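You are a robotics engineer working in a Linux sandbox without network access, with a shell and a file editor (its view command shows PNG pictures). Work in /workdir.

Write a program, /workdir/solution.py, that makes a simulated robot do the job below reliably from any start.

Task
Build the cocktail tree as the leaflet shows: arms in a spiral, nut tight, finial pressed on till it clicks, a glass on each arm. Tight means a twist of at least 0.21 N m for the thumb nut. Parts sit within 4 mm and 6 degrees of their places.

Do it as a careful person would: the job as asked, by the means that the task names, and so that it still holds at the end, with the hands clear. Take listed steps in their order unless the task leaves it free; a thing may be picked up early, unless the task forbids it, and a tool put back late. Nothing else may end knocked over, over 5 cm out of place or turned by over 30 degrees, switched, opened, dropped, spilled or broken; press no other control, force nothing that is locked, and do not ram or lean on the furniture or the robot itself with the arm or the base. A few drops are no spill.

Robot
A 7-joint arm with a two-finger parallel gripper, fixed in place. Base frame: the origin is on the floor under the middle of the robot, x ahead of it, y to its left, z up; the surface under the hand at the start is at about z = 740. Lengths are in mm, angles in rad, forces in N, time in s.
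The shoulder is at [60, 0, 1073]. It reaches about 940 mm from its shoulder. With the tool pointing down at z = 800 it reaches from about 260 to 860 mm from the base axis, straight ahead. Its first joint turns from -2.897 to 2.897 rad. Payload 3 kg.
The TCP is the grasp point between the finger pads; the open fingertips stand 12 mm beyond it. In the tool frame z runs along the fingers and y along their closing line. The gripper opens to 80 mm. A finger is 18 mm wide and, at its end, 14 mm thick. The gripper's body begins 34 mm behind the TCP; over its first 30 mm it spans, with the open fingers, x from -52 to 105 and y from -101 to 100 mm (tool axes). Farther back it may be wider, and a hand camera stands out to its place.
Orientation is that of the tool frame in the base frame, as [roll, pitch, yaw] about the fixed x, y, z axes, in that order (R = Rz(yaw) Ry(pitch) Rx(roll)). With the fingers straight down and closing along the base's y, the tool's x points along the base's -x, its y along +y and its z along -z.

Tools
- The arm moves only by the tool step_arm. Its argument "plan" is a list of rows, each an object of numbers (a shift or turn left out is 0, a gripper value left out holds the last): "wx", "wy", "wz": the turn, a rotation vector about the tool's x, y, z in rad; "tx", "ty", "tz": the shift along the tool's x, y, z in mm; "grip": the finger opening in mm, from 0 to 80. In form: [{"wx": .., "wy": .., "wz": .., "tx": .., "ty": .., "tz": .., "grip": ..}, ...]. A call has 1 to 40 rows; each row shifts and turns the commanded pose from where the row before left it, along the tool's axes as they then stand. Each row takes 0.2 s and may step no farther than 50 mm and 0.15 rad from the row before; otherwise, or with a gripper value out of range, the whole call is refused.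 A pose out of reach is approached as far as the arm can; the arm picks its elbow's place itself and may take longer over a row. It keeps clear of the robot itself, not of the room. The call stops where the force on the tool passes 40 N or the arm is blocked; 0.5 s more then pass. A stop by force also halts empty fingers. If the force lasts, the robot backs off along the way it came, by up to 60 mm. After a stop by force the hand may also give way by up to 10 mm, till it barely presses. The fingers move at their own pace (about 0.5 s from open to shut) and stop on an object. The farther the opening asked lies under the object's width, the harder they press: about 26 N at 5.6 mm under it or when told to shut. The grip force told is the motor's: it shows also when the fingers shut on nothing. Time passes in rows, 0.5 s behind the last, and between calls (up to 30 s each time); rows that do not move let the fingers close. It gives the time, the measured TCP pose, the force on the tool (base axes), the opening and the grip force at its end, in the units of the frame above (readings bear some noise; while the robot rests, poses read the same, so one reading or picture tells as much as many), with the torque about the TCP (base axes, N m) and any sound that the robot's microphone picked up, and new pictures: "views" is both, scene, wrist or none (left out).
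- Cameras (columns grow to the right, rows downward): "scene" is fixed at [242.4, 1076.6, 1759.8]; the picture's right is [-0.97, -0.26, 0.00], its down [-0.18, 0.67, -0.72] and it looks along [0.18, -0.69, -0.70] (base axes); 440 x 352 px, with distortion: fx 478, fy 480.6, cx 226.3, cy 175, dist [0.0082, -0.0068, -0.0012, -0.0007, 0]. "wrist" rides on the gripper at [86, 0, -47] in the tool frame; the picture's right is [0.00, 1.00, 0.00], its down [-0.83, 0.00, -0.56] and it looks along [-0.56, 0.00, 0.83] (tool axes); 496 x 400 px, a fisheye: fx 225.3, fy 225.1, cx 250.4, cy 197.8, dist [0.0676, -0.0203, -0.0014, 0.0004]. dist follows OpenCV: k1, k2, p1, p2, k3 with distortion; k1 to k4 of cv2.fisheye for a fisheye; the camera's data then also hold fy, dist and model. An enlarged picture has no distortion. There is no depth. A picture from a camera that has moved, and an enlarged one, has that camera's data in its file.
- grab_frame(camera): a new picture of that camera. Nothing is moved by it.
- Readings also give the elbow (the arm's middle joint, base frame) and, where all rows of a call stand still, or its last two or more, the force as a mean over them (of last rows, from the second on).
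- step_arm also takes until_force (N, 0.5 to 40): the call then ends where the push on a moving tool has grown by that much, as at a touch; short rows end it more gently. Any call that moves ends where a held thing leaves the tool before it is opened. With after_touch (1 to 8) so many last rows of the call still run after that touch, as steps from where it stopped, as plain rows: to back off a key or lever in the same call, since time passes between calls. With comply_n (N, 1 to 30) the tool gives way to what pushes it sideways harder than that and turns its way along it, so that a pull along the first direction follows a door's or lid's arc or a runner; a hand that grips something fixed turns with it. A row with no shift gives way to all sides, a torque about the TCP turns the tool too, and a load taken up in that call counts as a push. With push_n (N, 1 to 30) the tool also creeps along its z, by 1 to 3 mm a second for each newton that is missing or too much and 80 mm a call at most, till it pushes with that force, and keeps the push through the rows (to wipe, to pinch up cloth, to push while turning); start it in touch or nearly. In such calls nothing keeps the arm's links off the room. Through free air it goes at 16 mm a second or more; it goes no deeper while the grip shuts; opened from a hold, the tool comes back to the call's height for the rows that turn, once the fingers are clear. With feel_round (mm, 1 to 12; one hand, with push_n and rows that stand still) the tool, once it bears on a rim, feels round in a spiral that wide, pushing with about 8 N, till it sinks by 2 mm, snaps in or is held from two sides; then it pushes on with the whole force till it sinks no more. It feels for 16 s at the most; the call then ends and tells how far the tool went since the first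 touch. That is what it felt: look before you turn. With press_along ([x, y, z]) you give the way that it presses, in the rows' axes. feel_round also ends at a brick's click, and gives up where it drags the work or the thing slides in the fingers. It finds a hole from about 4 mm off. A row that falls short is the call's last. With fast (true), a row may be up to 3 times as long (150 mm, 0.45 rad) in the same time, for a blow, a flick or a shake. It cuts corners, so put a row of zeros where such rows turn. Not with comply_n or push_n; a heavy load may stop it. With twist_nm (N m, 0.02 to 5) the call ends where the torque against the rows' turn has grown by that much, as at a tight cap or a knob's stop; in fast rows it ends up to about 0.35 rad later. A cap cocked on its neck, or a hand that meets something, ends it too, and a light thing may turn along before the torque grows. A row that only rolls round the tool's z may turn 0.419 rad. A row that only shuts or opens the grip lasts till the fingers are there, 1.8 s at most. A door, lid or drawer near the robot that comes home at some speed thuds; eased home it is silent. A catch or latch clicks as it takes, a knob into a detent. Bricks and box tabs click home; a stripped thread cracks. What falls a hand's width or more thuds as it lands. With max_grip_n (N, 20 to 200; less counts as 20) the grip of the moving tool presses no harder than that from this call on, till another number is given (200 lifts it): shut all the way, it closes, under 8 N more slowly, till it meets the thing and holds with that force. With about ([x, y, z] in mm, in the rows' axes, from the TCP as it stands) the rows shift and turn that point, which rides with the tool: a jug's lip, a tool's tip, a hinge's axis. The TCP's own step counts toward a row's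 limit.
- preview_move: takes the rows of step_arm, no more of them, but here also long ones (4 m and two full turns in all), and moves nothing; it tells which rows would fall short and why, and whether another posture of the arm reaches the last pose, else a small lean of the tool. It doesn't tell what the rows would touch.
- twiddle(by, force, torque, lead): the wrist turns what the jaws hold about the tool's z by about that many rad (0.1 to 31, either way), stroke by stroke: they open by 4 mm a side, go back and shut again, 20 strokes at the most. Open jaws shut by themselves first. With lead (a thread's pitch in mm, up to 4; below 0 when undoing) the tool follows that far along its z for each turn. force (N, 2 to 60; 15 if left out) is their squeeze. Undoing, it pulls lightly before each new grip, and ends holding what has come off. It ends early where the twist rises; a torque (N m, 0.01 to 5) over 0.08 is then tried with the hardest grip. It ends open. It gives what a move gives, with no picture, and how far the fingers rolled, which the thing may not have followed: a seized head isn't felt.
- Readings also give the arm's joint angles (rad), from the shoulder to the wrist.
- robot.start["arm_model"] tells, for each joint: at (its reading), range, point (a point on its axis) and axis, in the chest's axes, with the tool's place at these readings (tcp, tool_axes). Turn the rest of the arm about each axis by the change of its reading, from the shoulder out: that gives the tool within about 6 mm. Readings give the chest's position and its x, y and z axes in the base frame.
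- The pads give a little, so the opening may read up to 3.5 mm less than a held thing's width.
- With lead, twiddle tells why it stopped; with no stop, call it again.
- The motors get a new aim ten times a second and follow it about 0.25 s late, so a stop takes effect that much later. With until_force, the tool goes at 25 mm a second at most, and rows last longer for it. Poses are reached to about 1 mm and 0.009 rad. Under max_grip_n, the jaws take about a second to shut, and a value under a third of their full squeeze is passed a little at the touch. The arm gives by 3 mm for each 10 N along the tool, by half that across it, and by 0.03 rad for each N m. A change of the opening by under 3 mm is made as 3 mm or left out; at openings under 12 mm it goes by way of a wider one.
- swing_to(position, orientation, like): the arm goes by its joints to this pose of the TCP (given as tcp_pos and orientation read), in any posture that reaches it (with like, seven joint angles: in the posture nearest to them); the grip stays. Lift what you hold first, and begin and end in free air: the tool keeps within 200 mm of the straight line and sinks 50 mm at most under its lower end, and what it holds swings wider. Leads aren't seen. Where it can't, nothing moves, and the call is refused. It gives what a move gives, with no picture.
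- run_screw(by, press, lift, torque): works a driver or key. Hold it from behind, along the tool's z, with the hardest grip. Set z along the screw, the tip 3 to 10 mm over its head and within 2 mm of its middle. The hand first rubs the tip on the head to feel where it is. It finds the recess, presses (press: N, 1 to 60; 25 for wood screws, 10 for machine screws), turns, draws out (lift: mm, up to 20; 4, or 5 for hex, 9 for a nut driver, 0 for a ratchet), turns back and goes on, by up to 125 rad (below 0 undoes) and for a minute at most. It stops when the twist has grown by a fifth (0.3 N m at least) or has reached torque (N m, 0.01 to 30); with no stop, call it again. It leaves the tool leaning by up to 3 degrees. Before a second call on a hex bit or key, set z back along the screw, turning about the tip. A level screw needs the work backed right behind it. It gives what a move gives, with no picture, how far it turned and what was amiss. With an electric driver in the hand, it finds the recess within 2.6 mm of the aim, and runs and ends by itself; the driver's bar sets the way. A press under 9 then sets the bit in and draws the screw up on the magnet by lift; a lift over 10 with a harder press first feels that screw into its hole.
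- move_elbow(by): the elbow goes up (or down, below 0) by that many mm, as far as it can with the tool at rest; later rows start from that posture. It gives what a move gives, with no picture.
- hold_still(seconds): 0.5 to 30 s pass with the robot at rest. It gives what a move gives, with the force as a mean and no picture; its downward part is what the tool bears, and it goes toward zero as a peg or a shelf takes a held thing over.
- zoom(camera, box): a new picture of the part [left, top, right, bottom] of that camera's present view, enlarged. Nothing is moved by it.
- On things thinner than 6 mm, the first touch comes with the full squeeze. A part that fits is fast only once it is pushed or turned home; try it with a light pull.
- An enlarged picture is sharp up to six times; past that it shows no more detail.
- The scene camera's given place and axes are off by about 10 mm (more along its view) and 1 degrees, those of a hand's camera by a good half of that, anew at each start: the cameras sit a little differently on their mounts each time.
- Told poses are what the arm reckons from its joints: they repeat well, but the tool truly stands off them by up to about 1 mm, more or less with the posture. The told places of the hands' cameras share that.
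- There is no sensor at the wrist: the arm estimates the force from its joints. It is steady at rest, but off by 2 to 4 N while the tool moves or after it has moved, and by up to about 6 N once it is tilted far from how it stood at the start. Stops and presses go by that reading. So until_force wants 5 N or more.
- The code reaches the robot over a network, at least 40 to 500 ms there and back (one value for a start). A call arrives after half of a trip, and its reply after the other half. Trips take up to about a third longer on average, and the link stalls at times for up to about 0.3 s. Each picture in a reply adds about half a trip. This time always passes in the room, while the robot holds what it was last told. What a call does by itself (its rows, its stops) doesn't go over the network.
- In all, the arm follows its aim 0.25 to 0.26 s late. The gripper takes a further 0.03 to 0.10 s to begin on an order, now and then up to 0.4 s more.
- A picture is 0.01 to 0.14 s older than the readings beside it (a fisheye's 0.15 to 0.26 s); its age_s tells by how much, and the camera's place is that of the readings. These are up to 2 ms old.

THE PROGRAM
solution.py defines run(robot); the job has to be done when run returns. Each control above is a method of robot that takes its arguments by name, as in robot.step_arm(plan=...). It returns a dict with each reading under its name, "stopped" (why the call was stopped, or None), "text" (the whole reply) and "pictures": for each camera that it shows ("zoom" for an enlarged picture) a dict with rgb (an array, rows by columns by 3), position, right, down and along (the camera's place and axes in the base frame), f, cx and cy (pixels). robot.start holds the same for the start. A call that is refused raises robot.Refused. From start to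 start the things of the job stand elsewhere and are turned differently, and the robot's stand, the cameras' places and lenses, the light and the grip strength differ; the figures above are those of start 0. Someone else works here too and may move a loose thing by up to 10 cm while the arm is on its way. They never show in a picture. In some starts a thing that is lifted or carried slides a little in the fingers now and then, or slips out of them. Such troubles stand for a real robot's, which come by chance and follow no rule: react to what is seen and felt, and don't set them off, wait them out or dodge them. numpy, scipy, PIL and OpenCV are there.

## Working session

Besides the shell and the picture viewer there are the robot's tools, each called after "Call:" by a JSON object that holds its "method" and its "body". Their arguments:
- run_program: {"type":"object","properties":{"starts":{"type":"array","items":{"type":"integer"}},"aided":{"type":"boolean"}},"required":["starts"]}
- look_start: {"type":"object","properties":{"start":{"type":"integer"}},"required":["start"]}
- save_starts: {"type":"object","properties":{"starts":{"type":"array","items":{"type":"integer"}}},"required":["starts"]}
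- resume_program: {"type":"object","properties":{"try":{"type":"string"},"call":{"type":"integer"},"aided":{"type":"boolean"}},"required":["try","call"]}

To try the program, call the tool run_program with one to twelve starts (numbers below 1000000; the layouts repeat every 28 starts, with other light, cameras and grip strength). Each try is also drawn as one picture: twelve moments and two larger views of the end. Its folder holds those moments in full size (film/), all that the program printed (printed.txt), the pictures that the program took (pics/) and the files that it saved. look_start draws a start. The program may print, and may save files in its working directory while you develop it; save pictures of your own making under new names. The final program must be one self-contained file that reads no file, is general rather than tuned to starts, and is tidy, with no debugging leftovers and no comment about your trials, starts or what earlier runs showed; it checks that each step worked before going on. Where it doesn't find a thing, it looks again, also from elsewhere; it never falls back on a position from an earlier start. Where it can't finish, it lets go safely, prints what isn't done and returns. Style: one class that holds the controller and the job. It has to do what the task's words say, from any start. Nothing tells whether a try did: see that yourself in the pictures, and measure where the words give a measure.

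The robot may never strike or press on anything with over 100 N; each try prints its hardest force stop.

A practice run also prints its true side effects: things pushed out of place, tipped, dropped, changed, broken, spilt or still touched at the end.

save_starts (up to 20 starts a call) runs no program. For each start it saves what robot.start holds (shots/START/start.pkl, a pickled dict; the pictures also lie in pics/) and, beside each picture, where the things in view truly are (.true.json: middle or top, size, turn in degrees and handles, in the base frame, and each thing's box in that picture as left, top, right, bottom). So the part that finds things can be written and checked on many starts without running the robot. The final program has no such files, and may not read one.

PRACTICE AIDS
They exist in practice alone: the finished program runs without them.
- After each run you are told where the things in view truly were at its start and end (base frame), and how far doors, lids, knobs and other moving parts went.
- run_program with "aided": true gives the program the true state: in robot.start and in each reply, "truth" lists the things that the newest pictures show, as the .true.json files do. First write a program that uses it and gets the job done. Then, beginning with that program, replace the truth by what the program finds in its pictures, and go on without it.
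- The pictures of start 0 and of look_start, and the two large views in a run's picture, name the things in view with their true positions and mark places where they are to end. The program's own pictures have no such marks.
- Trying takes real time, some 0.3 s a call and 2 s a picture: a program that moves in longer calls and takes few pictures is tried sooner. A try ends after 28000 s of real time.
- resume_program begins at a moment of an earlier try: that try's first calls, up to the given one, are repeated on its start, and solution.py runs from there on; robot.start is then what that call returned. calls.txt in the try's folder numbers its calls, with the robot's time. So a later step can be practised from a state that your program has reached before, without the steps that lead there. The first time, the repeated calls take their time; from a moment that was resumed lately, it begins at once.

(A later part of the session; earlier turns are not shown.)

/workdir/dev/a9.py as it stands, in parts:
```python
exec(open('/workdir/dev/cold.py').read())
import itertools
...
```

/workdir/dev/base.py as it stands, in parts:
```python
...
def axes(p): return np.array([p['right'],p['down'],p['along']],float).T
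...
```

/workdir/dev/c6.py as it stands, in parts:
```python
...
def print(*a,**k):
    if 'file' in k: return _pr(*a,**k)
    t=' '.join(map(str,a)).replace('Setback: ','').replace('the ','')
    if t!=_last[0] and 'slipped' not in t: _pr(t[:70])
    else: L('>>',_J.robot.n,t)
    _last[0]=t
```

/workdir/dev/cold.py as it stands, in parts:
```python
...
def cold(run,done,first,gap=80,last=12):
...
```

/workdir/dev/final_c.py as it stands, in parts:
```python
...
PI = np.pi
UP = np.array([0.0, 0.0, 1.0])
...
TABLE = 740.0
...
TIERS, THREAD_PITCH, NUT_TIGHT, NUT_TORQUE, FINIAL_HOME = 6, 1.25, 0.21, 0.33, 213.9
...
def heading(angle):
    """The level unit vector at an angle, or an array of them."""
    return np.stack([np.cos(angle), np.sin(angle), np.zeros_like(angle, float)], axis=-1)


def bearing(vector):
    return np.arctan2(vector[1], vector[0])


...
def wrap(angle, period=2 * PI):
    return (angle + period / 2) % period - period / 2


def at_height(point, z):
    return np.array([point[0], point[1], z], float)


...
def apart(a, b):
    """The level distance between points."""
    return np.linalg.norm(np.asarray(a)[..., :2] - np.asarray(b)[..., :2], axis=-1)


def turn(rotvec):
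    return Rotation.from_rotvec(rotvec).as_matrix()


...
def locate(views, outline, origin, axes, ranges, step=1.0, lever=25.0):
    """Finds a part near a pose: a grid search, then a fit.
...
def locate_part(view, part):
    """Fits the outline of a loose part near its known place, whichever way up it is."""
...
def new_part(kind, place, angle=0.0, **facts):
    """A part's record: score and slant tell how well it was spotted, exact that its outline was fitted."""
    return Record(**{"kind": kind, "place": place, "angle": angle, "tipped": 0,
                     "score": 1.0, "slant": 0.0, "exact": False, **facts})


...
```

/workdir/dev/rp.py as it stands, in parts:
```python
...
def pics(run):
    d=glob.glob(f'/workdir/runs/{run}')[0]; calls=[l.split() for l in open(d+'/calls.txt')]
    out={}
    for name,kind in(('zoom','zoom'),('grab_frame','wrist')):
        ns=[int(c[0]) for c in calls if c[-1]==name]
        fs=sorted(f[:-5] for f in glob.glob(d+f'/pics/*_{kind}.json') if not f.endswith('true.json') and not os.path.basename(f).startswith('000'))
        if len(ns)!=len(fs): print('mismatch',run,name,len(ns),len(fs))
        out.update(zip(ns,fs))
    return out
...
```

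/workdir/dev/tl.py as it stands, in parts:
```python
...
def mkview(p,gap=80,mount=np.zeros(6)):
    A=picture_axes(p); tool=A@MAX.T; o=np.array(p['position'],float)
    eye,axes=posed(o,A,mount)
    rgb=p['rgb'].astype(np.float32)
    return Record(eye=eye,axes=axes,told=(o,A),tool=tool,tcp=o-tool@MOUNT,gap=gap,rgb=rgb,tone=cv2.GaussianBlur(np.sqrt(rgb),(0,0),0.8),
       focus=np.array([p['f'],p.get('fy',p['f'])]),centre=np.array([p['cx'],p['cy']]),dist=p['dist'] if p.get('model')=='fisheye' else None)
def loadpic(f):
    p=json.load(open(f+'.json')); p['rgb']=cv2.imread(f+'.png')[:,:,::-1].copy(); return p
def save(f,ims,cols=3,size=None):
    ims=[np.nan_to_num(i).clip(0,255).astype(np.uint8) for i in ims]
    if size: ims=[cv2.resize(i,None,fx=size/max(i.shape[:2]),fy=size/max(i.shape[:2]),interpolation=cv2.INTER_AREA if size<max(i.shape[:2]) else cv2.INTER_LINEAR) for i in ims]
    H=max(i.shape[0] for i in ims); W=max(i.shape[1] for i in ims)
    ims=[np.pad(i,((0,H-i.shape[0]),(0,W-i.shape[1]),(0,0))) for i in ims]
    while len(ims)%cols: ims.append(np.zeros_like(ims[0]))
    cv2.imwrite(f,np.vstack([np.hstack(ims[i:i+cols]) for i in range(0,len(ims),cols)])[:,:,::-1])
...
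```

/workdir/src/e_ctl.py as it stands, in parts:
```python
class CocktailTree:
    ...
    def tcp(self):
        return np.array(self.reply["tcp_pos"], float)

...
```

View /workdir/v/m.png

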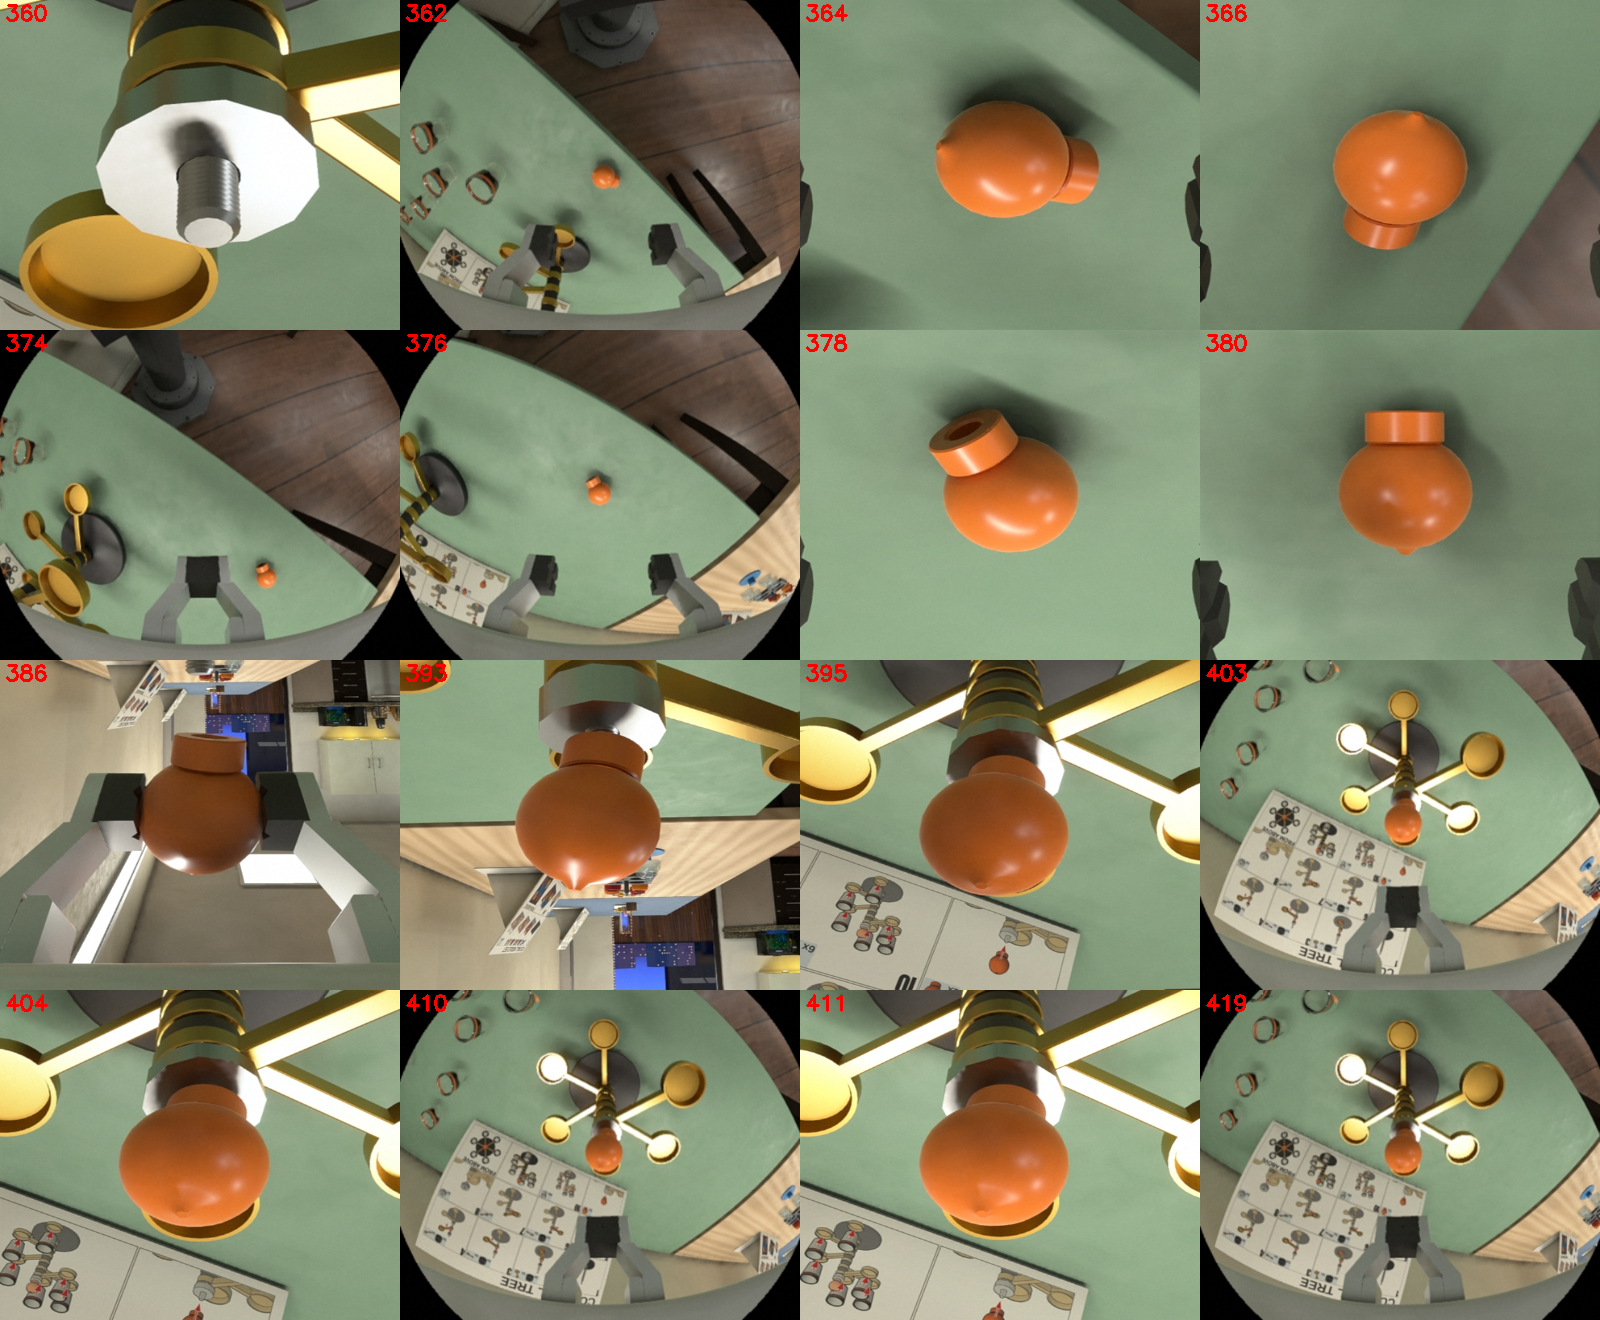

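```bash
cd /workdir; cat > /tmp/m.py <<'E'
exec(open('/workdir/dev/cold.py').read())
from multiprocessing import Pool
def one(d):
    run=os.path.basename(d); out=[]
    try: j,P,W=cold(run,12,150.)
    except Exception as e: return [run+' '+repr(e)]
    tw=[int(l.split()[0]) for l in open(d+'/calls.txt') if 'twiddle' in l]
    if not tw: return [run+' none']
    k=0
    for n in sorted(P):
        if n<=tw[-1] or not P[n].endswith('zoom'): continue
        v=mkview(loadpic(P[n]),31,j.mount); yaw=bearing(v.tool[:,1])-PI/2; A=turn(yaw*UP)
        tilt=np.arctan2(v.tool[:,2]@heading(yaw),-v.tool[2,2])
        h,w=v.rgb.shape[:2]; c=v.rgb[h//2-20:h//2+20,w//2-20:w//2+20].mean((0,1))
        if not(c[0]>1.5*c[1] and c[0]>2*c[2]): continue
        if apart(v.tcp,j.foot)>130 or v.tcp[2]<900:
            if v.tcp[2]<860 and apart(v.tcp,j.foot)>60:
                v.gap=54; dd=v.axes@np.r_[(np.array(v.rgb.shape[1::-1])/2-v.centre)/v.focus,1]; b=v.eye+dd*(TABLE+16-v.eye[2])/dd[2]
                f=locate_part(v,new_part('finial',at_height(b,TABLE),0.))
                out.append(f'{run} {n} table tip{f.tipped} rel {wrap(f.angle+PI-yaw):.2f} tilt {tilt:.2f} sh {f.share:.2f}')
            continue
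        inhand=apart(v.tcp,j.foot)<8 and v.tcp[2]<1000
        if not inhand: v.gap=54
        o=v.tcp if inhand else at_height(j.foot,TABLE+FINIAL_HOME)
        f=locate([v],finial_outline,o,A,[4,4,6,0.25,0.25,0],1.3,20)
        out.append(f"{run} {n} {'HAND' if inhand else 'tree'} tilt {tilt:.2f} off {(f.origin-j.foot)@A} axis {f.axes[:,2]@A} sh {f.share:.2f}")
        k+=1
        if k>3: break
    return out
with Pool(6) as p:
    for o in p.map(one,sorted(glob.glob('/workdir/runs/044_*')+glob.glob('/workdir/runs/050_*'))):
        t=[x for x in o if 'table' in x]
        print('\n'.join(x[4:] for x in t[-1:]+[x for x in o if 'table' not in x]))
E
nproc; time OMP_NUM_THREADS=1 python3 /tmp/m.py
```

```text
2
start2812 396 table tip2 rel -0.34 tilt 0.38 sh 0.28
start2812 349 HAND tilt 0.67 off [ -1.13   0.57 244.7 ] axis [-0.02  0.01  1.  ] sh 0.91
start2812 357 tree tilt 0.65 off [ -0.81   0.72 213.83] axis [-0.01  0.01  1.  ] sh 0.94
start2812 392 tree tilt 0.37 off [  0.    0.  213.9] axis [0. 0. 1.] sh 0.00
start2812 411 tree tilt 0.38 off [  0.    0.  213.9] axis [0. 0. 1.] sh 0.00
start2813 424 table tip0 rel -1.45 tilt 0.38 sh 0.43
start2813 368 HAND tilt 0.82 off [ -1.25   0.79 243.22] axis [ 0.01 -0.01  1.  ] sh 0.83
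start2813 376 tree tilt 0.83 off [ -0.87   0.47 213.94] axis [ 0. -0.  1.] sh 0.88
start2813 420 tree tilt 0.22 off [  0.    0.  213.9] axis [0. 0. 1.] sh 0.00
start2813 438 tree tilt 0.38 off [  0.    0.  213.9] axis [0. 0. 1.] sh 0.00
start2814 426 table tip2 rel -0.90 tilt 0.38 sh 0.41
start2814 359 HAND tilt 0.82 off [ -0.65   0.17 242.21] axis [ 0.   -0.21  0.98] sh 0.85
start2814 378 HAND tilt 0.66 off [  0.69   0.24 244.77] axis [-0.03  0.    1.  ] sh 0.83
start2814 386 tree tilt 0.64 off [ -0.5    0.3  213.58] axis [-0.  0.  1.] sh 0.95
start2814 439 tree tilt 0.38 off [  0.    0.  213.9] axis [0. 0. 1.] sh 0.00
start2815 380 table tip0 rel -2.09 tilt 0.38 sh 0.50
start2815 335 HAND tilt 0.67 off [  0.3    2.26 245.56] axis [-0.03  0.01  1.  ] sh 0.93
start2815 341 tree tilt 0.63 off [ -0.13   0.06 213.64] axis [0.01 0.   1.  ] sh 0.96
start2815 375 tree tilt 0.38 off [  0.    0.  213.9] axis [0. 0. 1.] sh 0.00
start2815 395 tree tilt 0.38 off [  0.    0.  213.9] axis [0. 0. 1.] sh 0.00
start2816 409 table tip2 rel -0.55 tilt 0.38 sh 0.28
start2816 356 HAND tilt 0.66 off [  0.8   -0.75 243.7 ] axis [-0.01 -0.01  1.  ] sh 0.92
start2816 364 tree tilt 0.68 off [ -0.04   0.24 213.19] axis [-0.01  0.01  1.  ] sh 0.95
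start2816 405 tree tilt 0.37 off [  0.    0.  213.9] axis [0. 0. 1.] sh 0.00
start2816 422 tree tilt 0.39 off [  0.    0.  213.9] axis [0. 0. 1.] sh 0.00
start2817 none
start2818 426 table tip2 rel 1.18 tilt 0.38 sh 0.41
start2818 340 HAND tilt 0.82 off [  0.78   2.48 242.89] axis [-0.01 -0.02  1.  ] sh 0.87
start2818 347 tree tilt 0.83 off [ -0.38   0.06 213.42] axis [ 0. -0.  1.] sh 0.95
start2818 384 tree tilt 0.38 off [  0.    0.  213.9] axis [0. 0. 1.] sh 0.00
start2818 439 tree tilt 0.38 off [ -1.08   1.87 206.29] axis [-0.06 -0.13  0.99] sh 0.13
start2819 none
start2820 467 table tip2 rel -0.67 tilt 0.22 sh 0.29
start2820 422 HAND tilt 0.82 off [ -0.97  -0.44 242.69] axis [ 0.01 -0.01  1.  ] sh 0.86
start2820 429 tree tilt 0.84 off [ -0.87  -0.42 213.2 ] axis [ 0. -0.  1.] sh 0.95
start2820 482 tree tilt 0.22 off [  0.    0.  213.9] axis [0. 0. 1.] sh 0.00
start2820 519 tree tilt 0.37 off [ -1.92  -1.02 206.62] axis [0.14 0.11 0.98] sh 0.28
start2821 438 table tip0 rel 2.76 tilt 0.38 sh 0.53
start2821 393 HAND tilt 0.82 off [  0.71   0.09 243.93] axis [-0.01 -0.    1.  ] sh 0.89
start2821 399 tree tilt 0.82 off [ -0.46  -0.12 212.98] axis [0. 0. 1.] sh 0.92
start2821 434 tree tilt 0.38 off [  0.    0.  213.9] axis [0. 0. 1.] sh 0.00
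start2821 453 tree tilt 0.37 off [  0.    0.  213.9] axis [0. 0. 1.] sh 0.00
start2822 392 table tip0 rel 3.07 tilt 0.38 sh 0.53
start2822 367 HAND tilt 0.67 off [  0.3   -1.62 246.64] axis [-0.04  0.    1.  ] sh 0.88
start2822 373 HAND tilt 0.65 off [  0.56  -0.54 228.64] axis [ 0.01 -0.01  1.  ] sh 0.85
start2822 381 tree tilt 0.66 off [ -1.11  -0.31 215.  ] axis [ 0.01 -0.    1.  ] sh 0.95
start2822 424 tree tilt 0.22 off [  0.    0.  213.9] axis [0. 0. 1.] sh 0.00
start2823 377 table tip0 rel -0.02 tilt -0.45 sh 0.94
start2823 384 HAND tilt 0.82 off [ -0.1    0.1  244.92] axis [0.01 0.01 1.  ] sh 0.80
start2823 388 HAND tilt 0.69 off [  1.43   1.11 231.45] axis [0.08 0.01 1.  ] sh 0.83
start2823 393 HAND tilt 0.66 off [  0.85  -0.13 230.49] axis [ 0.15 -0.01  0.99] sh 0.86
start2823 397 HAND tilt 0.66 off [  0.07  -0.16 231.92] axis [ 0.11 -0.01  0.99] sh 0.79
start2824 402 table tip0 rel -2.51 tilt 0.38 sh 0.54
start2824 352 HAND tilt 0.67 off [  1.4   -1.02 243.68] axis [-0.01  0.    1.  ] sh 0.90
start2824 359 tree tilt 0.65 off [ -1.27   0.04 212.88] axis [-0.    0.01  1.  ] sh 0.95
start2824 398 tree tilt 0.22 off [  0.    0.  213.9] axis [0. 0. 1.] sh 0.00
start2824 415 tree tilt 0.38 off [  0.    0.  213.9] axis [0. 0. 1.] sh 0.00
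start2825 407 table tip0 rel 1.19 tilt 0.38 sh 0.36
start2825 374 HAND tilt 0.67 off [ -1.09   1.61 244.34] axis [-0.01  0.01  1.  ] sh 0.77
start2825 381 tree tilt 0.67 off [ -0.84   0.22 213.45] axis [-0.  0.  1.] sh 0.97
start2825 421 tree tilt 0.38 off [  0.    0.  213.9] axis [0. 0. 1.] sh 0.00
start2825 440 tree tilt 0.37 off [  0.    0.  213.9] axis [0. 0. 1.] sh 0.00
start2826 413 table tip2 rel -2.95 tilt 0.37 sh 0.48
start2826 362 HAND tilt 0.67 off [ -1.3   -1.91 244.83] axis [-0.04 -0.01  1.  ] sh 0.84
start2826 370 tree tilt 0.64 off [ -0.26   0.27 214.5 ] axis [-0.  0.  1.] sh 0.92
start2826 408 tree tilt 0.37 off [  0.    0.  213.9] axis [0. 0. 1.] sh 0.00
start2826 427 tree tilt 0.37 off [  0.    0.  213.9] axis [0. 0. 1.] sh 0.00
start2827 582 table tip0 rel -2.96 tilt 0.38 sh 0.51
start2827 544 HAND tilt 0.67 off [ -1.07  -1.27 243.94] axis [-0.04 -0.    1.  ] sh 0.85
start2827 552 tree tilt 0.63 off [ -1.42  -0.64 213.99] axis [-0.01  0.01  1.  ] sh 0.93
start2827 631 tree tilt 0.39 off [  0.    0.  213.9] axis [0. 0. 1.] sh 0.00
start2827 650 tree tilt 0.37 off [ -0.34  -0.27 212.48] axis [-0.02  0.03  1.  ] sh 0.16
start2828 426 table tip2 rel 0.13 tilt 0.38 sh 0.32
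start2828 379 HAND tilt 0.82 off [ -1.44  -0.55 243.88] axis [-0.01 -0.01  1.  ] sh 0.86
start2828 386 tree tilt 0.81 off [ -1.23  -0.51 213.51] axis [-0.01  0.    1.  ] sh 0.95
start2828 422 tree tilt 0.38 off [  0.    0.  213.9] axis [0. 0. 1.] sh 0.00
start2828 441 tree tilt 0.38 off [  0.    0.  213.9] axis [0. 0. 1.] sh 0.00
start2829 415 table tip0 rel -2.49 tilt 0.38 sh 0.49
start2829 363 HAND tilt 0.66 off [ -0.83  -0.05 244.36] axis [-0.    0.01  1.  ] sh 0.89
start2829 369 tree tilt 0.66 off [ -0.77   0.07 214.56] axis [-0.01  0.    1.  ] sh 0.97
start2829 408 tree tilt 0.38 off [  0.    0.  213.9] axis [0. 0. 1.] sh 0.00
start2829 430 tree tilt 0.37 off [  0.    0.  213.9] axis [0. 0. 1.] sh 0.00
start2830 404 table tip2 rel -0.95 tilt 0.38 sh 0.57
start2830 337 HAND tilt 0.52 off [  0.49  -0.7  242.49] axis [-0.04 -0.02  1.  ] sh 0.84
start2830 344 tree tilt 0.47 off [ -0.89   0.12 213.75] axis [-0.  0.  1.] sh 0.97
start2830 400 tree tilt 0.38 off [  0.    0.  213.9] axis [0. 0. 1.] sh 0.00
start2830 417 tree tilt 0.38 off [  0.    0.  213.9] axis [0. 0. 1.] sh 0.00
start2831 380 table tip0 rel 0.00 tilt -0.45 sh 0.95
start2831 386 HAND tilt 0.82 off [ -1.89   0.02 242.09] axis [ 0.01 -0.12  0.99] sh 0.90
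start2831 393 tree tilt 0.80 off [ -1.37  -3.08 214.23] axis [-0.04 -0.18  0.98] sh 0.92
start2831 395 tree tilt 0.00 off [  2.41  -2.41 214.16] axis [ 0.13 -0.13  0.98] sh 0.95
start2831 404 tree tilt 0.00 off [  2.12  -2.52 214.51] axis [ 0.14 -0.13  0.98] sh 0.97
start2832 446 table tip2 rel 0.01 tilt 0.38 sh 0.37
start2832 362 HAND tilt 0.82 off [ -1.35  -0.31 244.36] axis [0. 0. 1.] sh 0.81
start2832 370 tree tilt 0.83 off [ -0.78   0.04 213.69] axis [ 0.01 -0.01  1.  ] sh 0.94
start2832 442 tree tilt 0.38 off [  0.    0.  213.9] axis [0. 0. 1.] sh 0.00
start2832 459 tree tilt 0.38 off [ -2.34  -0.93 206.46] axis [0.17 0.09 0.98] sh 0.27
start2833 425 table tip2 rel 0.14 tilt 0.38 sh 0.45
start2833 363 HAND tilt 0.67 off [ -0.49  -0.68 245.52] axis [-0.02 -0.01  1.  ] sh 0.85
start2833 369 tree tilt 0.64 off [ -1.06   0.17 214.04] axis [0.01 0.   1.  ] sh 0.92
start2833 404 tree tilt 0.21 off [  0.    0.  213.9] axis [0. 0. 1.] sh 0.00
start2833 439 tree tilt 0.38 off [  0.    0.  213.9] axis [0. 0. 1.] sh 0.00
start2834 402 table tip2 rel -1.14 tilt 0.38 sh 0.46
start2834 350 HAND tilt 0.66 off [ -1.2   -0.07 243.4 ] axis [-0. -0.  1.] sh 0.91
start2834 358 tree tilt 0.65 off [ -0.56   0.07 213.68] axis [-0.01  0.    1.  ] sh 0.94
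start2834 398 tree tilt 0.38 off [  0.    0.  213.9] axis [0. 0. 1.] sh 0.00
start2834 416 tree tilt 0.38 off [  0.    0.  213.9] axis [0. 0. 1.] sh 0.00
start2835 414 table tip0 rel -2.62 tilt 0.38 sh 0.47
start2835 361 HAND tilt 0.82 off [ -0.42   0.3  244.44] axis [-0. -0.  1.] sh 0.86
start2835 367 tree tilt 0.82 off [ -0.32   0.21 213.25] axis [0.01 0.   1.  ] sh 0.94
start2835 445 tree tilt 0.38 off [  0.    0.  213.9] axis [0. 0. 1.] sh 0.00
start2835 463 tree tilt 0.38 off [ -0.31   1.94 207.15] axis [-0.01 -0.16  0.99] sh 0.29
real	1m10.755s
user	2m11.431s
sys	0m7.207s
```

```bash
cd /workdir; for f in runs/*/log.txt; do n=$(grep -n -i "snap" $f | head -1 | cut -d: -f1); [ -n "$n" ] && { echo -n "$(basename $(dirname $f)) "; sed -n "${n}p" $f | cut -c1-190; }; done | tail -62
```

```text
019_start0 362 t843 lower_to<sink<fit_finial p[508.8, -25.2, 954.0] F[-0.2, 2.2, -1.2] Mz-0.02 g30.5 e-6 q[-0.   0.1 -3. ] stopped in row 4: the force on the tool changed by as much as was asked; the c
020_start1 417 t798 lower_to<sink<fit_finial p[426.1, 343.2, 953.3] F[-2.8, -3.3, 1.3] Mz0.23 g30.0 e155 q[ 1.8 -0.3  1.9] stopped in row 3: the force on the tool changed by as much as was asked; the c
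020_start2 414 t777 lower_to<sink<fit_finial p[543.8, 80.7, 954.8] F[1.7, 0.7, -0.6] Mz0.16 g30.3 e-11 q[-0.2  0.7 -2.1] stopped in row 3: the force on the tool changed by as much as was asked; the com
020_start3 373 t908 lower_to<sink<fit_finial p[541.5, -276.9, 953.7] F[0.9, 1.0, 2.0] Mz0.04 g30.4 e-88 q[ 0.7 -0.3 -2.9] stopped in row 3: the force on the tool changed by as much as was asked; the co
020_start4 346 t743 lower_to<sink<fit_finial p[427.2, 342.7, 953.5] F[3.4, 0.0, -0.4] Mz0.32 g30.2 e-52 q[ 0.2  0.3 -2.7] stopped in row 3: the force on the tool changed by as much as was asked; the co
021_start11 366 t774 lower_to<sink<fit_finial p[427.4, 392.7, 952.9] F[-0.2, -2.9, -0.2] Mz-0.32 g30.2 e-46 q[ 0.4 -0.1 -3. ] stopped in row 3: the force on the tool changed by as much as was asked; the
021_start12 361 t811 lower_to<sink<fit_finial p[441.9, -329.4, 953.1] F[-0.5, -0.3, -0.6] Mz-0.01 g30.4 e-35 q[ 0.1  0.3 -2.8] stopped in row 3: the force on the tool changed by as much as was asked; th
021_start2 353 t705 lower_to<sink<fit_finial p[543.7, 80.5, 955.4] F[-0.1, 1.6, -0.3] Mz0.09 g30.3 e-11 q[-0.2  0.8 -2.1] stopped in row 3: the force on the tool changed by as much as was asked; the co
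021_start3 402 t816 lower_to<sink<fit_finial p[543.0, -277.8, 954.4] F[1.8, 1.4, 1.1] Mz0.2 g30.4 e-70 q[ 0.6 -0.3 -2.9] stopped in row 3: the force on the tool changed by as much as was asked; the com
021_start6 351 t678 lower_to<sink<fit_finial p[472.7, 12.1, 953.3] F[-0.7, -2.5, -4.0] Mz0.07 g30.2 e28 q[ 0.3 -0.6  0.8] stopped in row 3: the force on the tool changed by as much as was asked; the co
021_start7 348 t684 lower_to<sink<fit_finial p[474.3, 10.8, 953.4] F[1.3, -0.9, -3.4] Mz-0.09 g30.4 e-31 q[ 0.5  0.1 -2.9] stopped in row 3: the force on the tool changed by as much as was asked; the c
021_start8 320 t697 lower_to<sink<fit_finial p[476.1, 341.9, 952.2] F[2.2, -2.8, -3.9] Mz0.14 g30.4 e106 q[-1.3  2.4 -2.1] stopped in row 3: the force on the tool changed by as much as was asked; the c
021_start9 356 t774 lower_to<sink<fit_finial p[508.1, 46.3, 954.1] F[-0.1, -3.2, 0.4] Mz0.09 g30.1 e-7 q[ 0.2  1.1 -2.3] stopped in row 3: the force on the tool changed by as much as was asked; the com
023_start0 387 t936 lower_to<sink<fit_finial p[508.8, -25.1, 952.6] F[4.2, -0.5, -2.4] Mz0.13 g30.5 e-109 q[ 1.  -0.3 -2.9] stopped in row 3: the force on the tool changed by as much as was asked; the 
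023_start1 348 t745 lower_to<sink<fit_finial p[426.3, 342.7, 954.2] F[2.0, -2.7, 1.5] Mz0.1 g30.2 e163 q[ 1.8 -0.2  1.9] stopped in row 3: the force on the tool changed by as much as was asked; the com
023_start10 372 t738 lower_to<sink<fit_finial p[378.1, 440.9, 954.2] F[-1.9, -1.5, -0.6] Mz-0.09 g30.1 e-68 q[ 0.7  0.7 -2.1] stopped in row 3: the force on the tool changed by as much as was asked; the
023_start13 369 t704 lower_to<sink<fit_finial p[472.4, 9.9, 953.7] F[-4.1, -0.3, 0.5] Mz-0.03 g30.4 e26 q[ 0.4  1.4 -2.3] stopped in row 3: the force on the tool changed by as much as was asked; the com
023_start14 359 t698 lower_to<sink<fit_finial p[578.8, -25.1, 953.3] F[-1.5, 0.5, 2.0] Mz0.03 g30.3 e-17 q[-0.1  1.2 -2.2] stopped in row 3: the force on the tool changed by as much as was asked; the co
023_start15 352 t683 lower_to<sink<fit_finial p[475.9, 343.1, 954.6] F[-3.2, -0.2, 2.1] Mz0.1 g30.0 e63 q[-0.7 -0.6  2.1] stopped in row 3: the force on the tool changed by as much as was asked; the com
023_start16 372 t764 lower_to<sink<fit_finial p[377.2, 391.5, 949.6] F[-0.2, -0.3, 2.7] Mz0.07 g30.7 e-14 q[ 0.3  1.4 -2.2] stopped in row 3: the force on the tool changed by as much as was asked; the c
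023_start18 364 t811 lower_to<sink<fit_finial p[578.1, -25.1, 953.0] F[-2.6, 0.5, 1.8] Mz-0.03 g30.4 e-6 q[ 0.2  1.2 -1.9] stopped in row 3: the force on the tool changed by as much as was asked; the co
023_start2 329 t681 lower_to<sink<fit_finial p[543.7, 81.7, 954.9] F[-4.2, 0.1, 2.5] Mz0.06 g30.3 e-10 q[-0.2  0.7 -2.1] stopped in row 3: the force on the tool changed by as much as was asked; the com
023_start4 360 t749 lower_to<sink<fit_finial p[426.2, 341.6, 953.8] F[-1.5, -1.9, 0.8] Mz0.01 g30.2 e-1 q[ 0.3  1.2 -1.9] stopped in row 3: the force on the tool changed by as much as was asked; the co
023_start5 383 t701 lower_to<sink<fit_finial p[426.5, 442.6, 953.5] F[-4.3, -4.8, 3.0] Mz-0.08 g30.4 e95 q[-0.7 -0.4  2.1] stopped in row 3: the force on the tool changed by as much as was asked; the c
024_start17 361 t726 lower_to<sink<fit_finial p[477.0, 340.6, 952.5] F[-4.0, -3.9, -0.7] Mz-0.1 g30.3 e-91 q[ 1.1  1.  -2.1] stopped in row 3: the force on the tool changed by as much as was asked; the 
026_start17 369 t737 lower_to<press_home<_p p[477.9, 343.8, 983.0] F[-2.5, -0.5, 6.8] Mz-0.03 g0.0 e79 q[ 1.9  0.4 -0.3] stopped in row 6: the force on the tool changed by as much as was asked; the comm
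033_start1 463 t994 _dropping<lower_to<sink p[427.1, 340.5, 953.3] F[1.5, -0.5, 3.4] Mz0.31 g30.0 e-1 q[ 0.3  1.2 -1.9] stopped in row 3: the force on the tool changed by as much as was asked; the comm
033_start2 444 t915 _dropping<lower_to<sink p[543.8, 81.1, 954.5] F[-1.2, -2.9, -0.1] Mz0.23 g30.3 e-16 q[-0.2  0.7 -2.3] stopped in row 3: the force on the tool changed by as much as was asked; the co
033_start3 453 t894 _dropping<lower_to<sink p[541.9, -277.3, 955.5] F[-7.5, -1.0, 3.6] Mz-0.12 g30.4 e-13 q[-0.2  0.9 -2.1] stopped in row 3: the force on the tool changed by as much as was asked; the 
033_start7 427 t846 _dropping<lower_to<sink p[473.5, 11.2, 949.7] F[1.3, 1.0, 0.3] Mz0.03 g30.4 e-33 q[ 0.4 -0.1 -3. ] stopped in row 3: the force on the tool changed by as much as was asked; the comma
033_start8 418 t885 _dropping<lower_to<sink p[476.7, 340.3, 952.8] F[-1.6, -4.4, 3.3] Mz-0.01 g30.4 e-105 q[ 1.2  0.8 -2. ] stopped in row 3: the force on the tool changed by as much as was asked; the 
036_start0 596 t1622 lower_to<sink<fit_finial p[507.7, -24.4, 953.2] F[0.3, 0.4, -0.8] Mz-0.02 g30.5 e148 q[-1.7 -0.3  1.9] stopped in row 3: the force on the tool changed by as much as was asked; the 
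040_start20 37 t926 lower_to<sink<fit_finial p[392.9, -326.8, 951.7] F[-3.0, 0.7, -4.2] Mz0.15 g30.4 e10 q[ 0.8  1.3 -2.3] stopped in row 3: the force on the tool changed by as much as was asked; the co
042_start20 58 t972 lower_to<sink<fit_finial p[392.8, -327.3, 953.7] F[-3.5, 1.1, -2.6] Mz0.1 g30.4 e-10 q[ 0.1  0.9 -2.1] stopped in row 3: the force on the tool changed by as much as was asked; the co
046_start2823 388 t779 lower_to<sink<fit_finial p[509.1, -24.2, 954.6] F[-2.4, 3.0, -1.1] Mz0.05 g30.2 e-0 q[ 0.2  1.1 -2.1] stopped in row 3: the force on the tool changed by as much as was asked; the co
```

```bash
cd /workdir; cat dev/mk.py; cat dev/ed.py; sed -n 1,80p dev/spy.py 2>/dev/null; ls dev
```

```text
# usage: mk.py final | mk.py [stop=expr] [from=try:call] [custom=file] [keep=0]
import sys,base64,glob
src=''.join(open(f).read().rstrip('\n')+'\n\n\n' for f in sorted(glob.glob('/workdir/src/?_*.py'))).rstrip('\n')+'\n'
while '\n\n\n\n' in src: src=src.replace('\n\n\n\n','\n\n\n')
if sys.argv[1:]!=['final']:
    o=dict(a.split('=',1) for a in sys.argv[1:])
    src+=open('/workdir/dev/harness.py').read()+f"STOP={o.get('stop')}\nKEEP={o.get('keep',1)}\n"
    if 'from' in o:
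        t,c=o['from'].split(':'); f=glob.glob(f'/workdir/runs/{t}*/state_{c}.pkl')[0]
        src+=f"CALL={c}\nSTATE={base64.b64encode(open(f,'rb').read())!r}\n"
    else: src+="STATE=None\n"
    if 'custom' in o: src+=open(o['custom']).read()
open('/workdir/solution.py','w').write(src); compile(src,'s','exec')
def ed(f,*pairs):
    p='/workdir/'+f; s=open(p).read()
    for a,b in zip(pairs[::2],pairs[1::2]):
        assert s.count(a)==1,(f,s.count(a),a[:70])
        s=s.replace(a,b)
    open(p,'w').write(s)
def between(f,a,b,new):
    p='/workdir/'+f; s=open(p).read(); assert s.count(a)==1,(s.count(a),a)
    i=s.index(a); j=s.index(b,i+1) if b else len(s)
    open(p,'w').write(s[:i]+new+s[j:])
a1.py
a2.py
a3.py
a4.py
a5.py
a6.py
a7.py
a8.py
a9.py
base.py
c1.py
c2.py
c3.py
c4.py
c5.py
c6.py
c7.py
c8.py
c9.py
cal.pkl
cold.py
collect.py
e1.py
ed.py
exp.py
final_a.py
final_b.py
final_c.py
fk.py
harness.py
lg.sh
lint.py
meas.py
mk.py
mkcold.py
mkcold2.py
mkres.py
mos.py
mt.py
off.py
rp.py
rs.py
src_021
src_027
src_033
src_044
t17.py
t18.py
t19.py
t20.py
t21.py
t22.py
tl.py
```

```bash
cd /workdir; cat runs/050_start2835/printed.txt; python3 - <<'E'
c=[l.split() for l in open('/workdir/runs/050_start2835/calls.txt')]
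s=''
for l in c:
    k={'step_arm':'.','zoom':'z','grab_frame':f'\n{l[0]}@{float(l[1]):.0f} G'}.get(l[-1],'['+l[-1]+']'); s+=k
print(s)
E
```

```text
Setback: the fingers met something on their way in.
The cocktail tree is built.
..z.z.z.z.z.z.
15@27 G.
17@35 G.
19@43 G.
21@51 G.
23@69 G.z.z.
29@90 G.z...
35@99 G.
37@102 G.z.....z.z....z....z...z[move_elbow].[move_elbow][swing_to].
67@158 G.z.........
79@188 G.z.....z.z......z.
98@218 G.z.....z.z....z...z...z.
123@260 G.z.....z.z.....z.
141@292 G.z.....z.z..z....z...z.
165@332 G.z.....z.z......z.
184@367 G.z.....z.z...z...z...z.
208@407 G.z.....z.z....z.
225@439 G.z......z.z....z....z...z.[swing_to].
254@490 G.z.....z.z......z.
273@524 G.z.....z.z..z...z...z.
296@563 G.z.z....[move_elbow].z.z....z[move_elbow]..[twiddle][twiddle][twiddle]..............z[move_elbow].[swing_to].
340@793 G.z.........
352@819 G.z.....[move_elbow]z.....z.[move_elbow]
370@855 G.z....[move_elbow].zz.....z.[move_elbow]
389@895 G.[move_elbow]z....[move_elbow].[move_elbow]zz.....z.[move_elbow][swing_to].
412@943 G.z.....zz.....z.
429@970 G.z.....zz......z.
447@1000 G.z.....[move_elbow]zz.....z.[swing_to].
467@1040 G.z.....zz.......z.
486@1068 G.
```

View /workdir/runs/050_start2835/film.png

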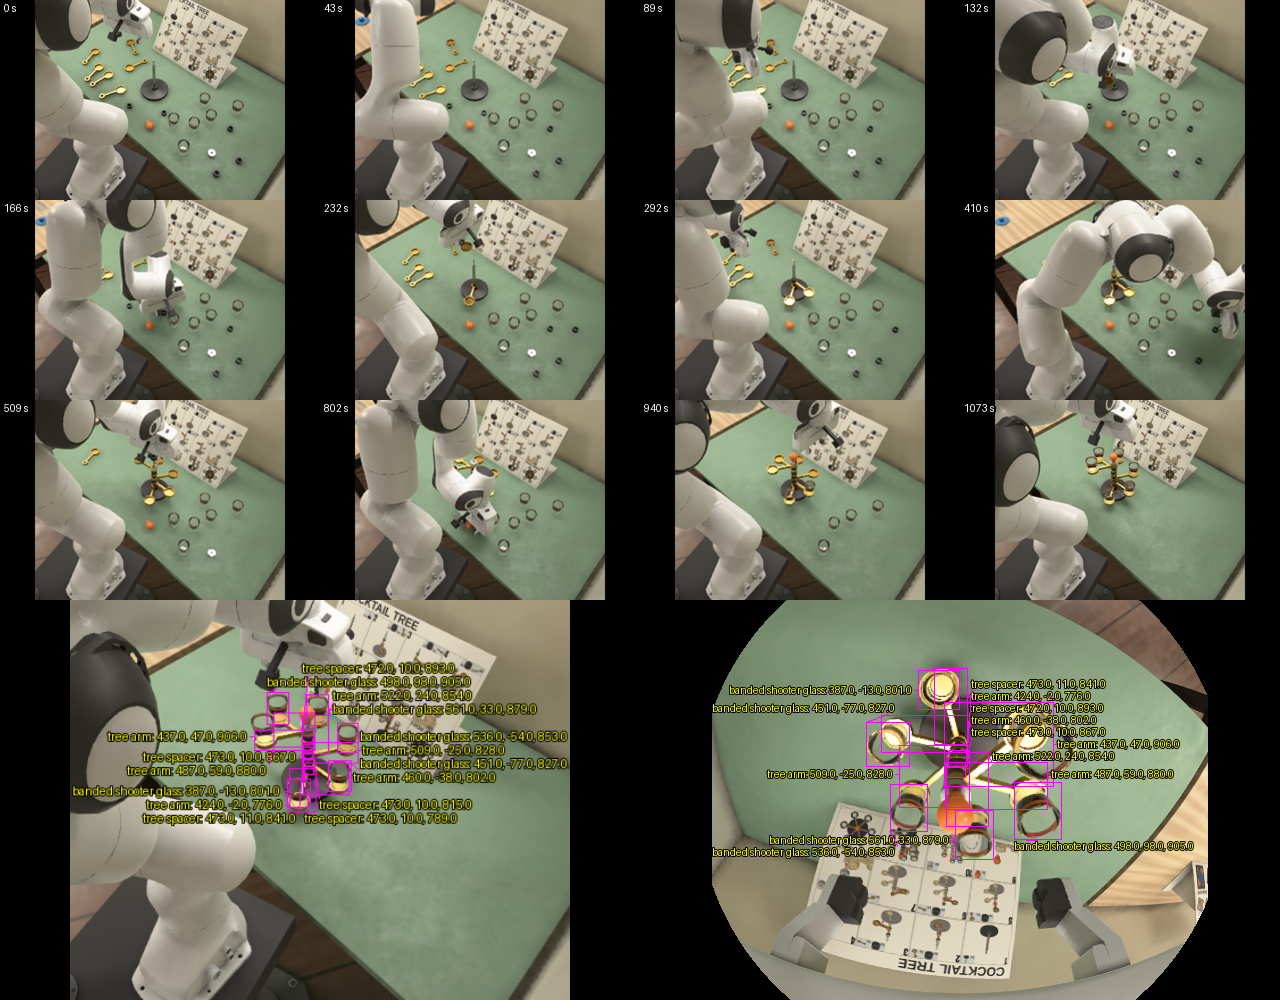

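```bash
cd /workdir; sed -n 23,42p runs/050_start2835/calls.txt | tr '\n' ';'; cat > /tmp/m.py <<'E'
exec(open('/workdir/dev/cold.py').read())
j,P,W=cold('050_start2835',0,150.)
ims=[]
for n in sorted(P):
    if 22<n<40:
        v=mkview(loadpic(P[n]),30,j.mount); print(n,v.tcp); im=v.rgb.astype(np.uint8).copy(); im=cv2.resize(im,(400,330)); cv2.putText(im,str(n),(5,20),0,.7,(255,0,0),2); ims.append(im)
save('/workdir/v/m.png',ims,4)
E
python3 /tmp/m.py
```

```text
23 68.6 s grab_frame;24 71.6 s step_arm;25 72.0 s zoom;26 76.8 s step_arm;27 77.1 s zoom;28 89.1 s step_arm;29 89.5 s grab_frame;30 91.8 s step_arm;31 92.1 s zoom;32 93.5 s step_arm;33 96.2 s step_arm;34 98.7 s step_arm;35 99.1 s grab_frame;36 102.0 s step_arm;37 102.3 s grab_frame;38 104.6 s step_arm;39 105.0 s zoom;40 106.5 s step_arm;41 109.2 s step_arm;42 110.3 s step_arm;23 [284.6  -69.45 913.31]
25 [284.49 -69.48 819.91]
27 [288.22 -70.84 820.32]
29 [367.22 170.45 912.74]
31 [368.22 170.69 819.9 ]
35 [368.85 170.4  920.32]
37 [423.02 146.86 914.69]
39 [424.63 145.19 819.61]
```

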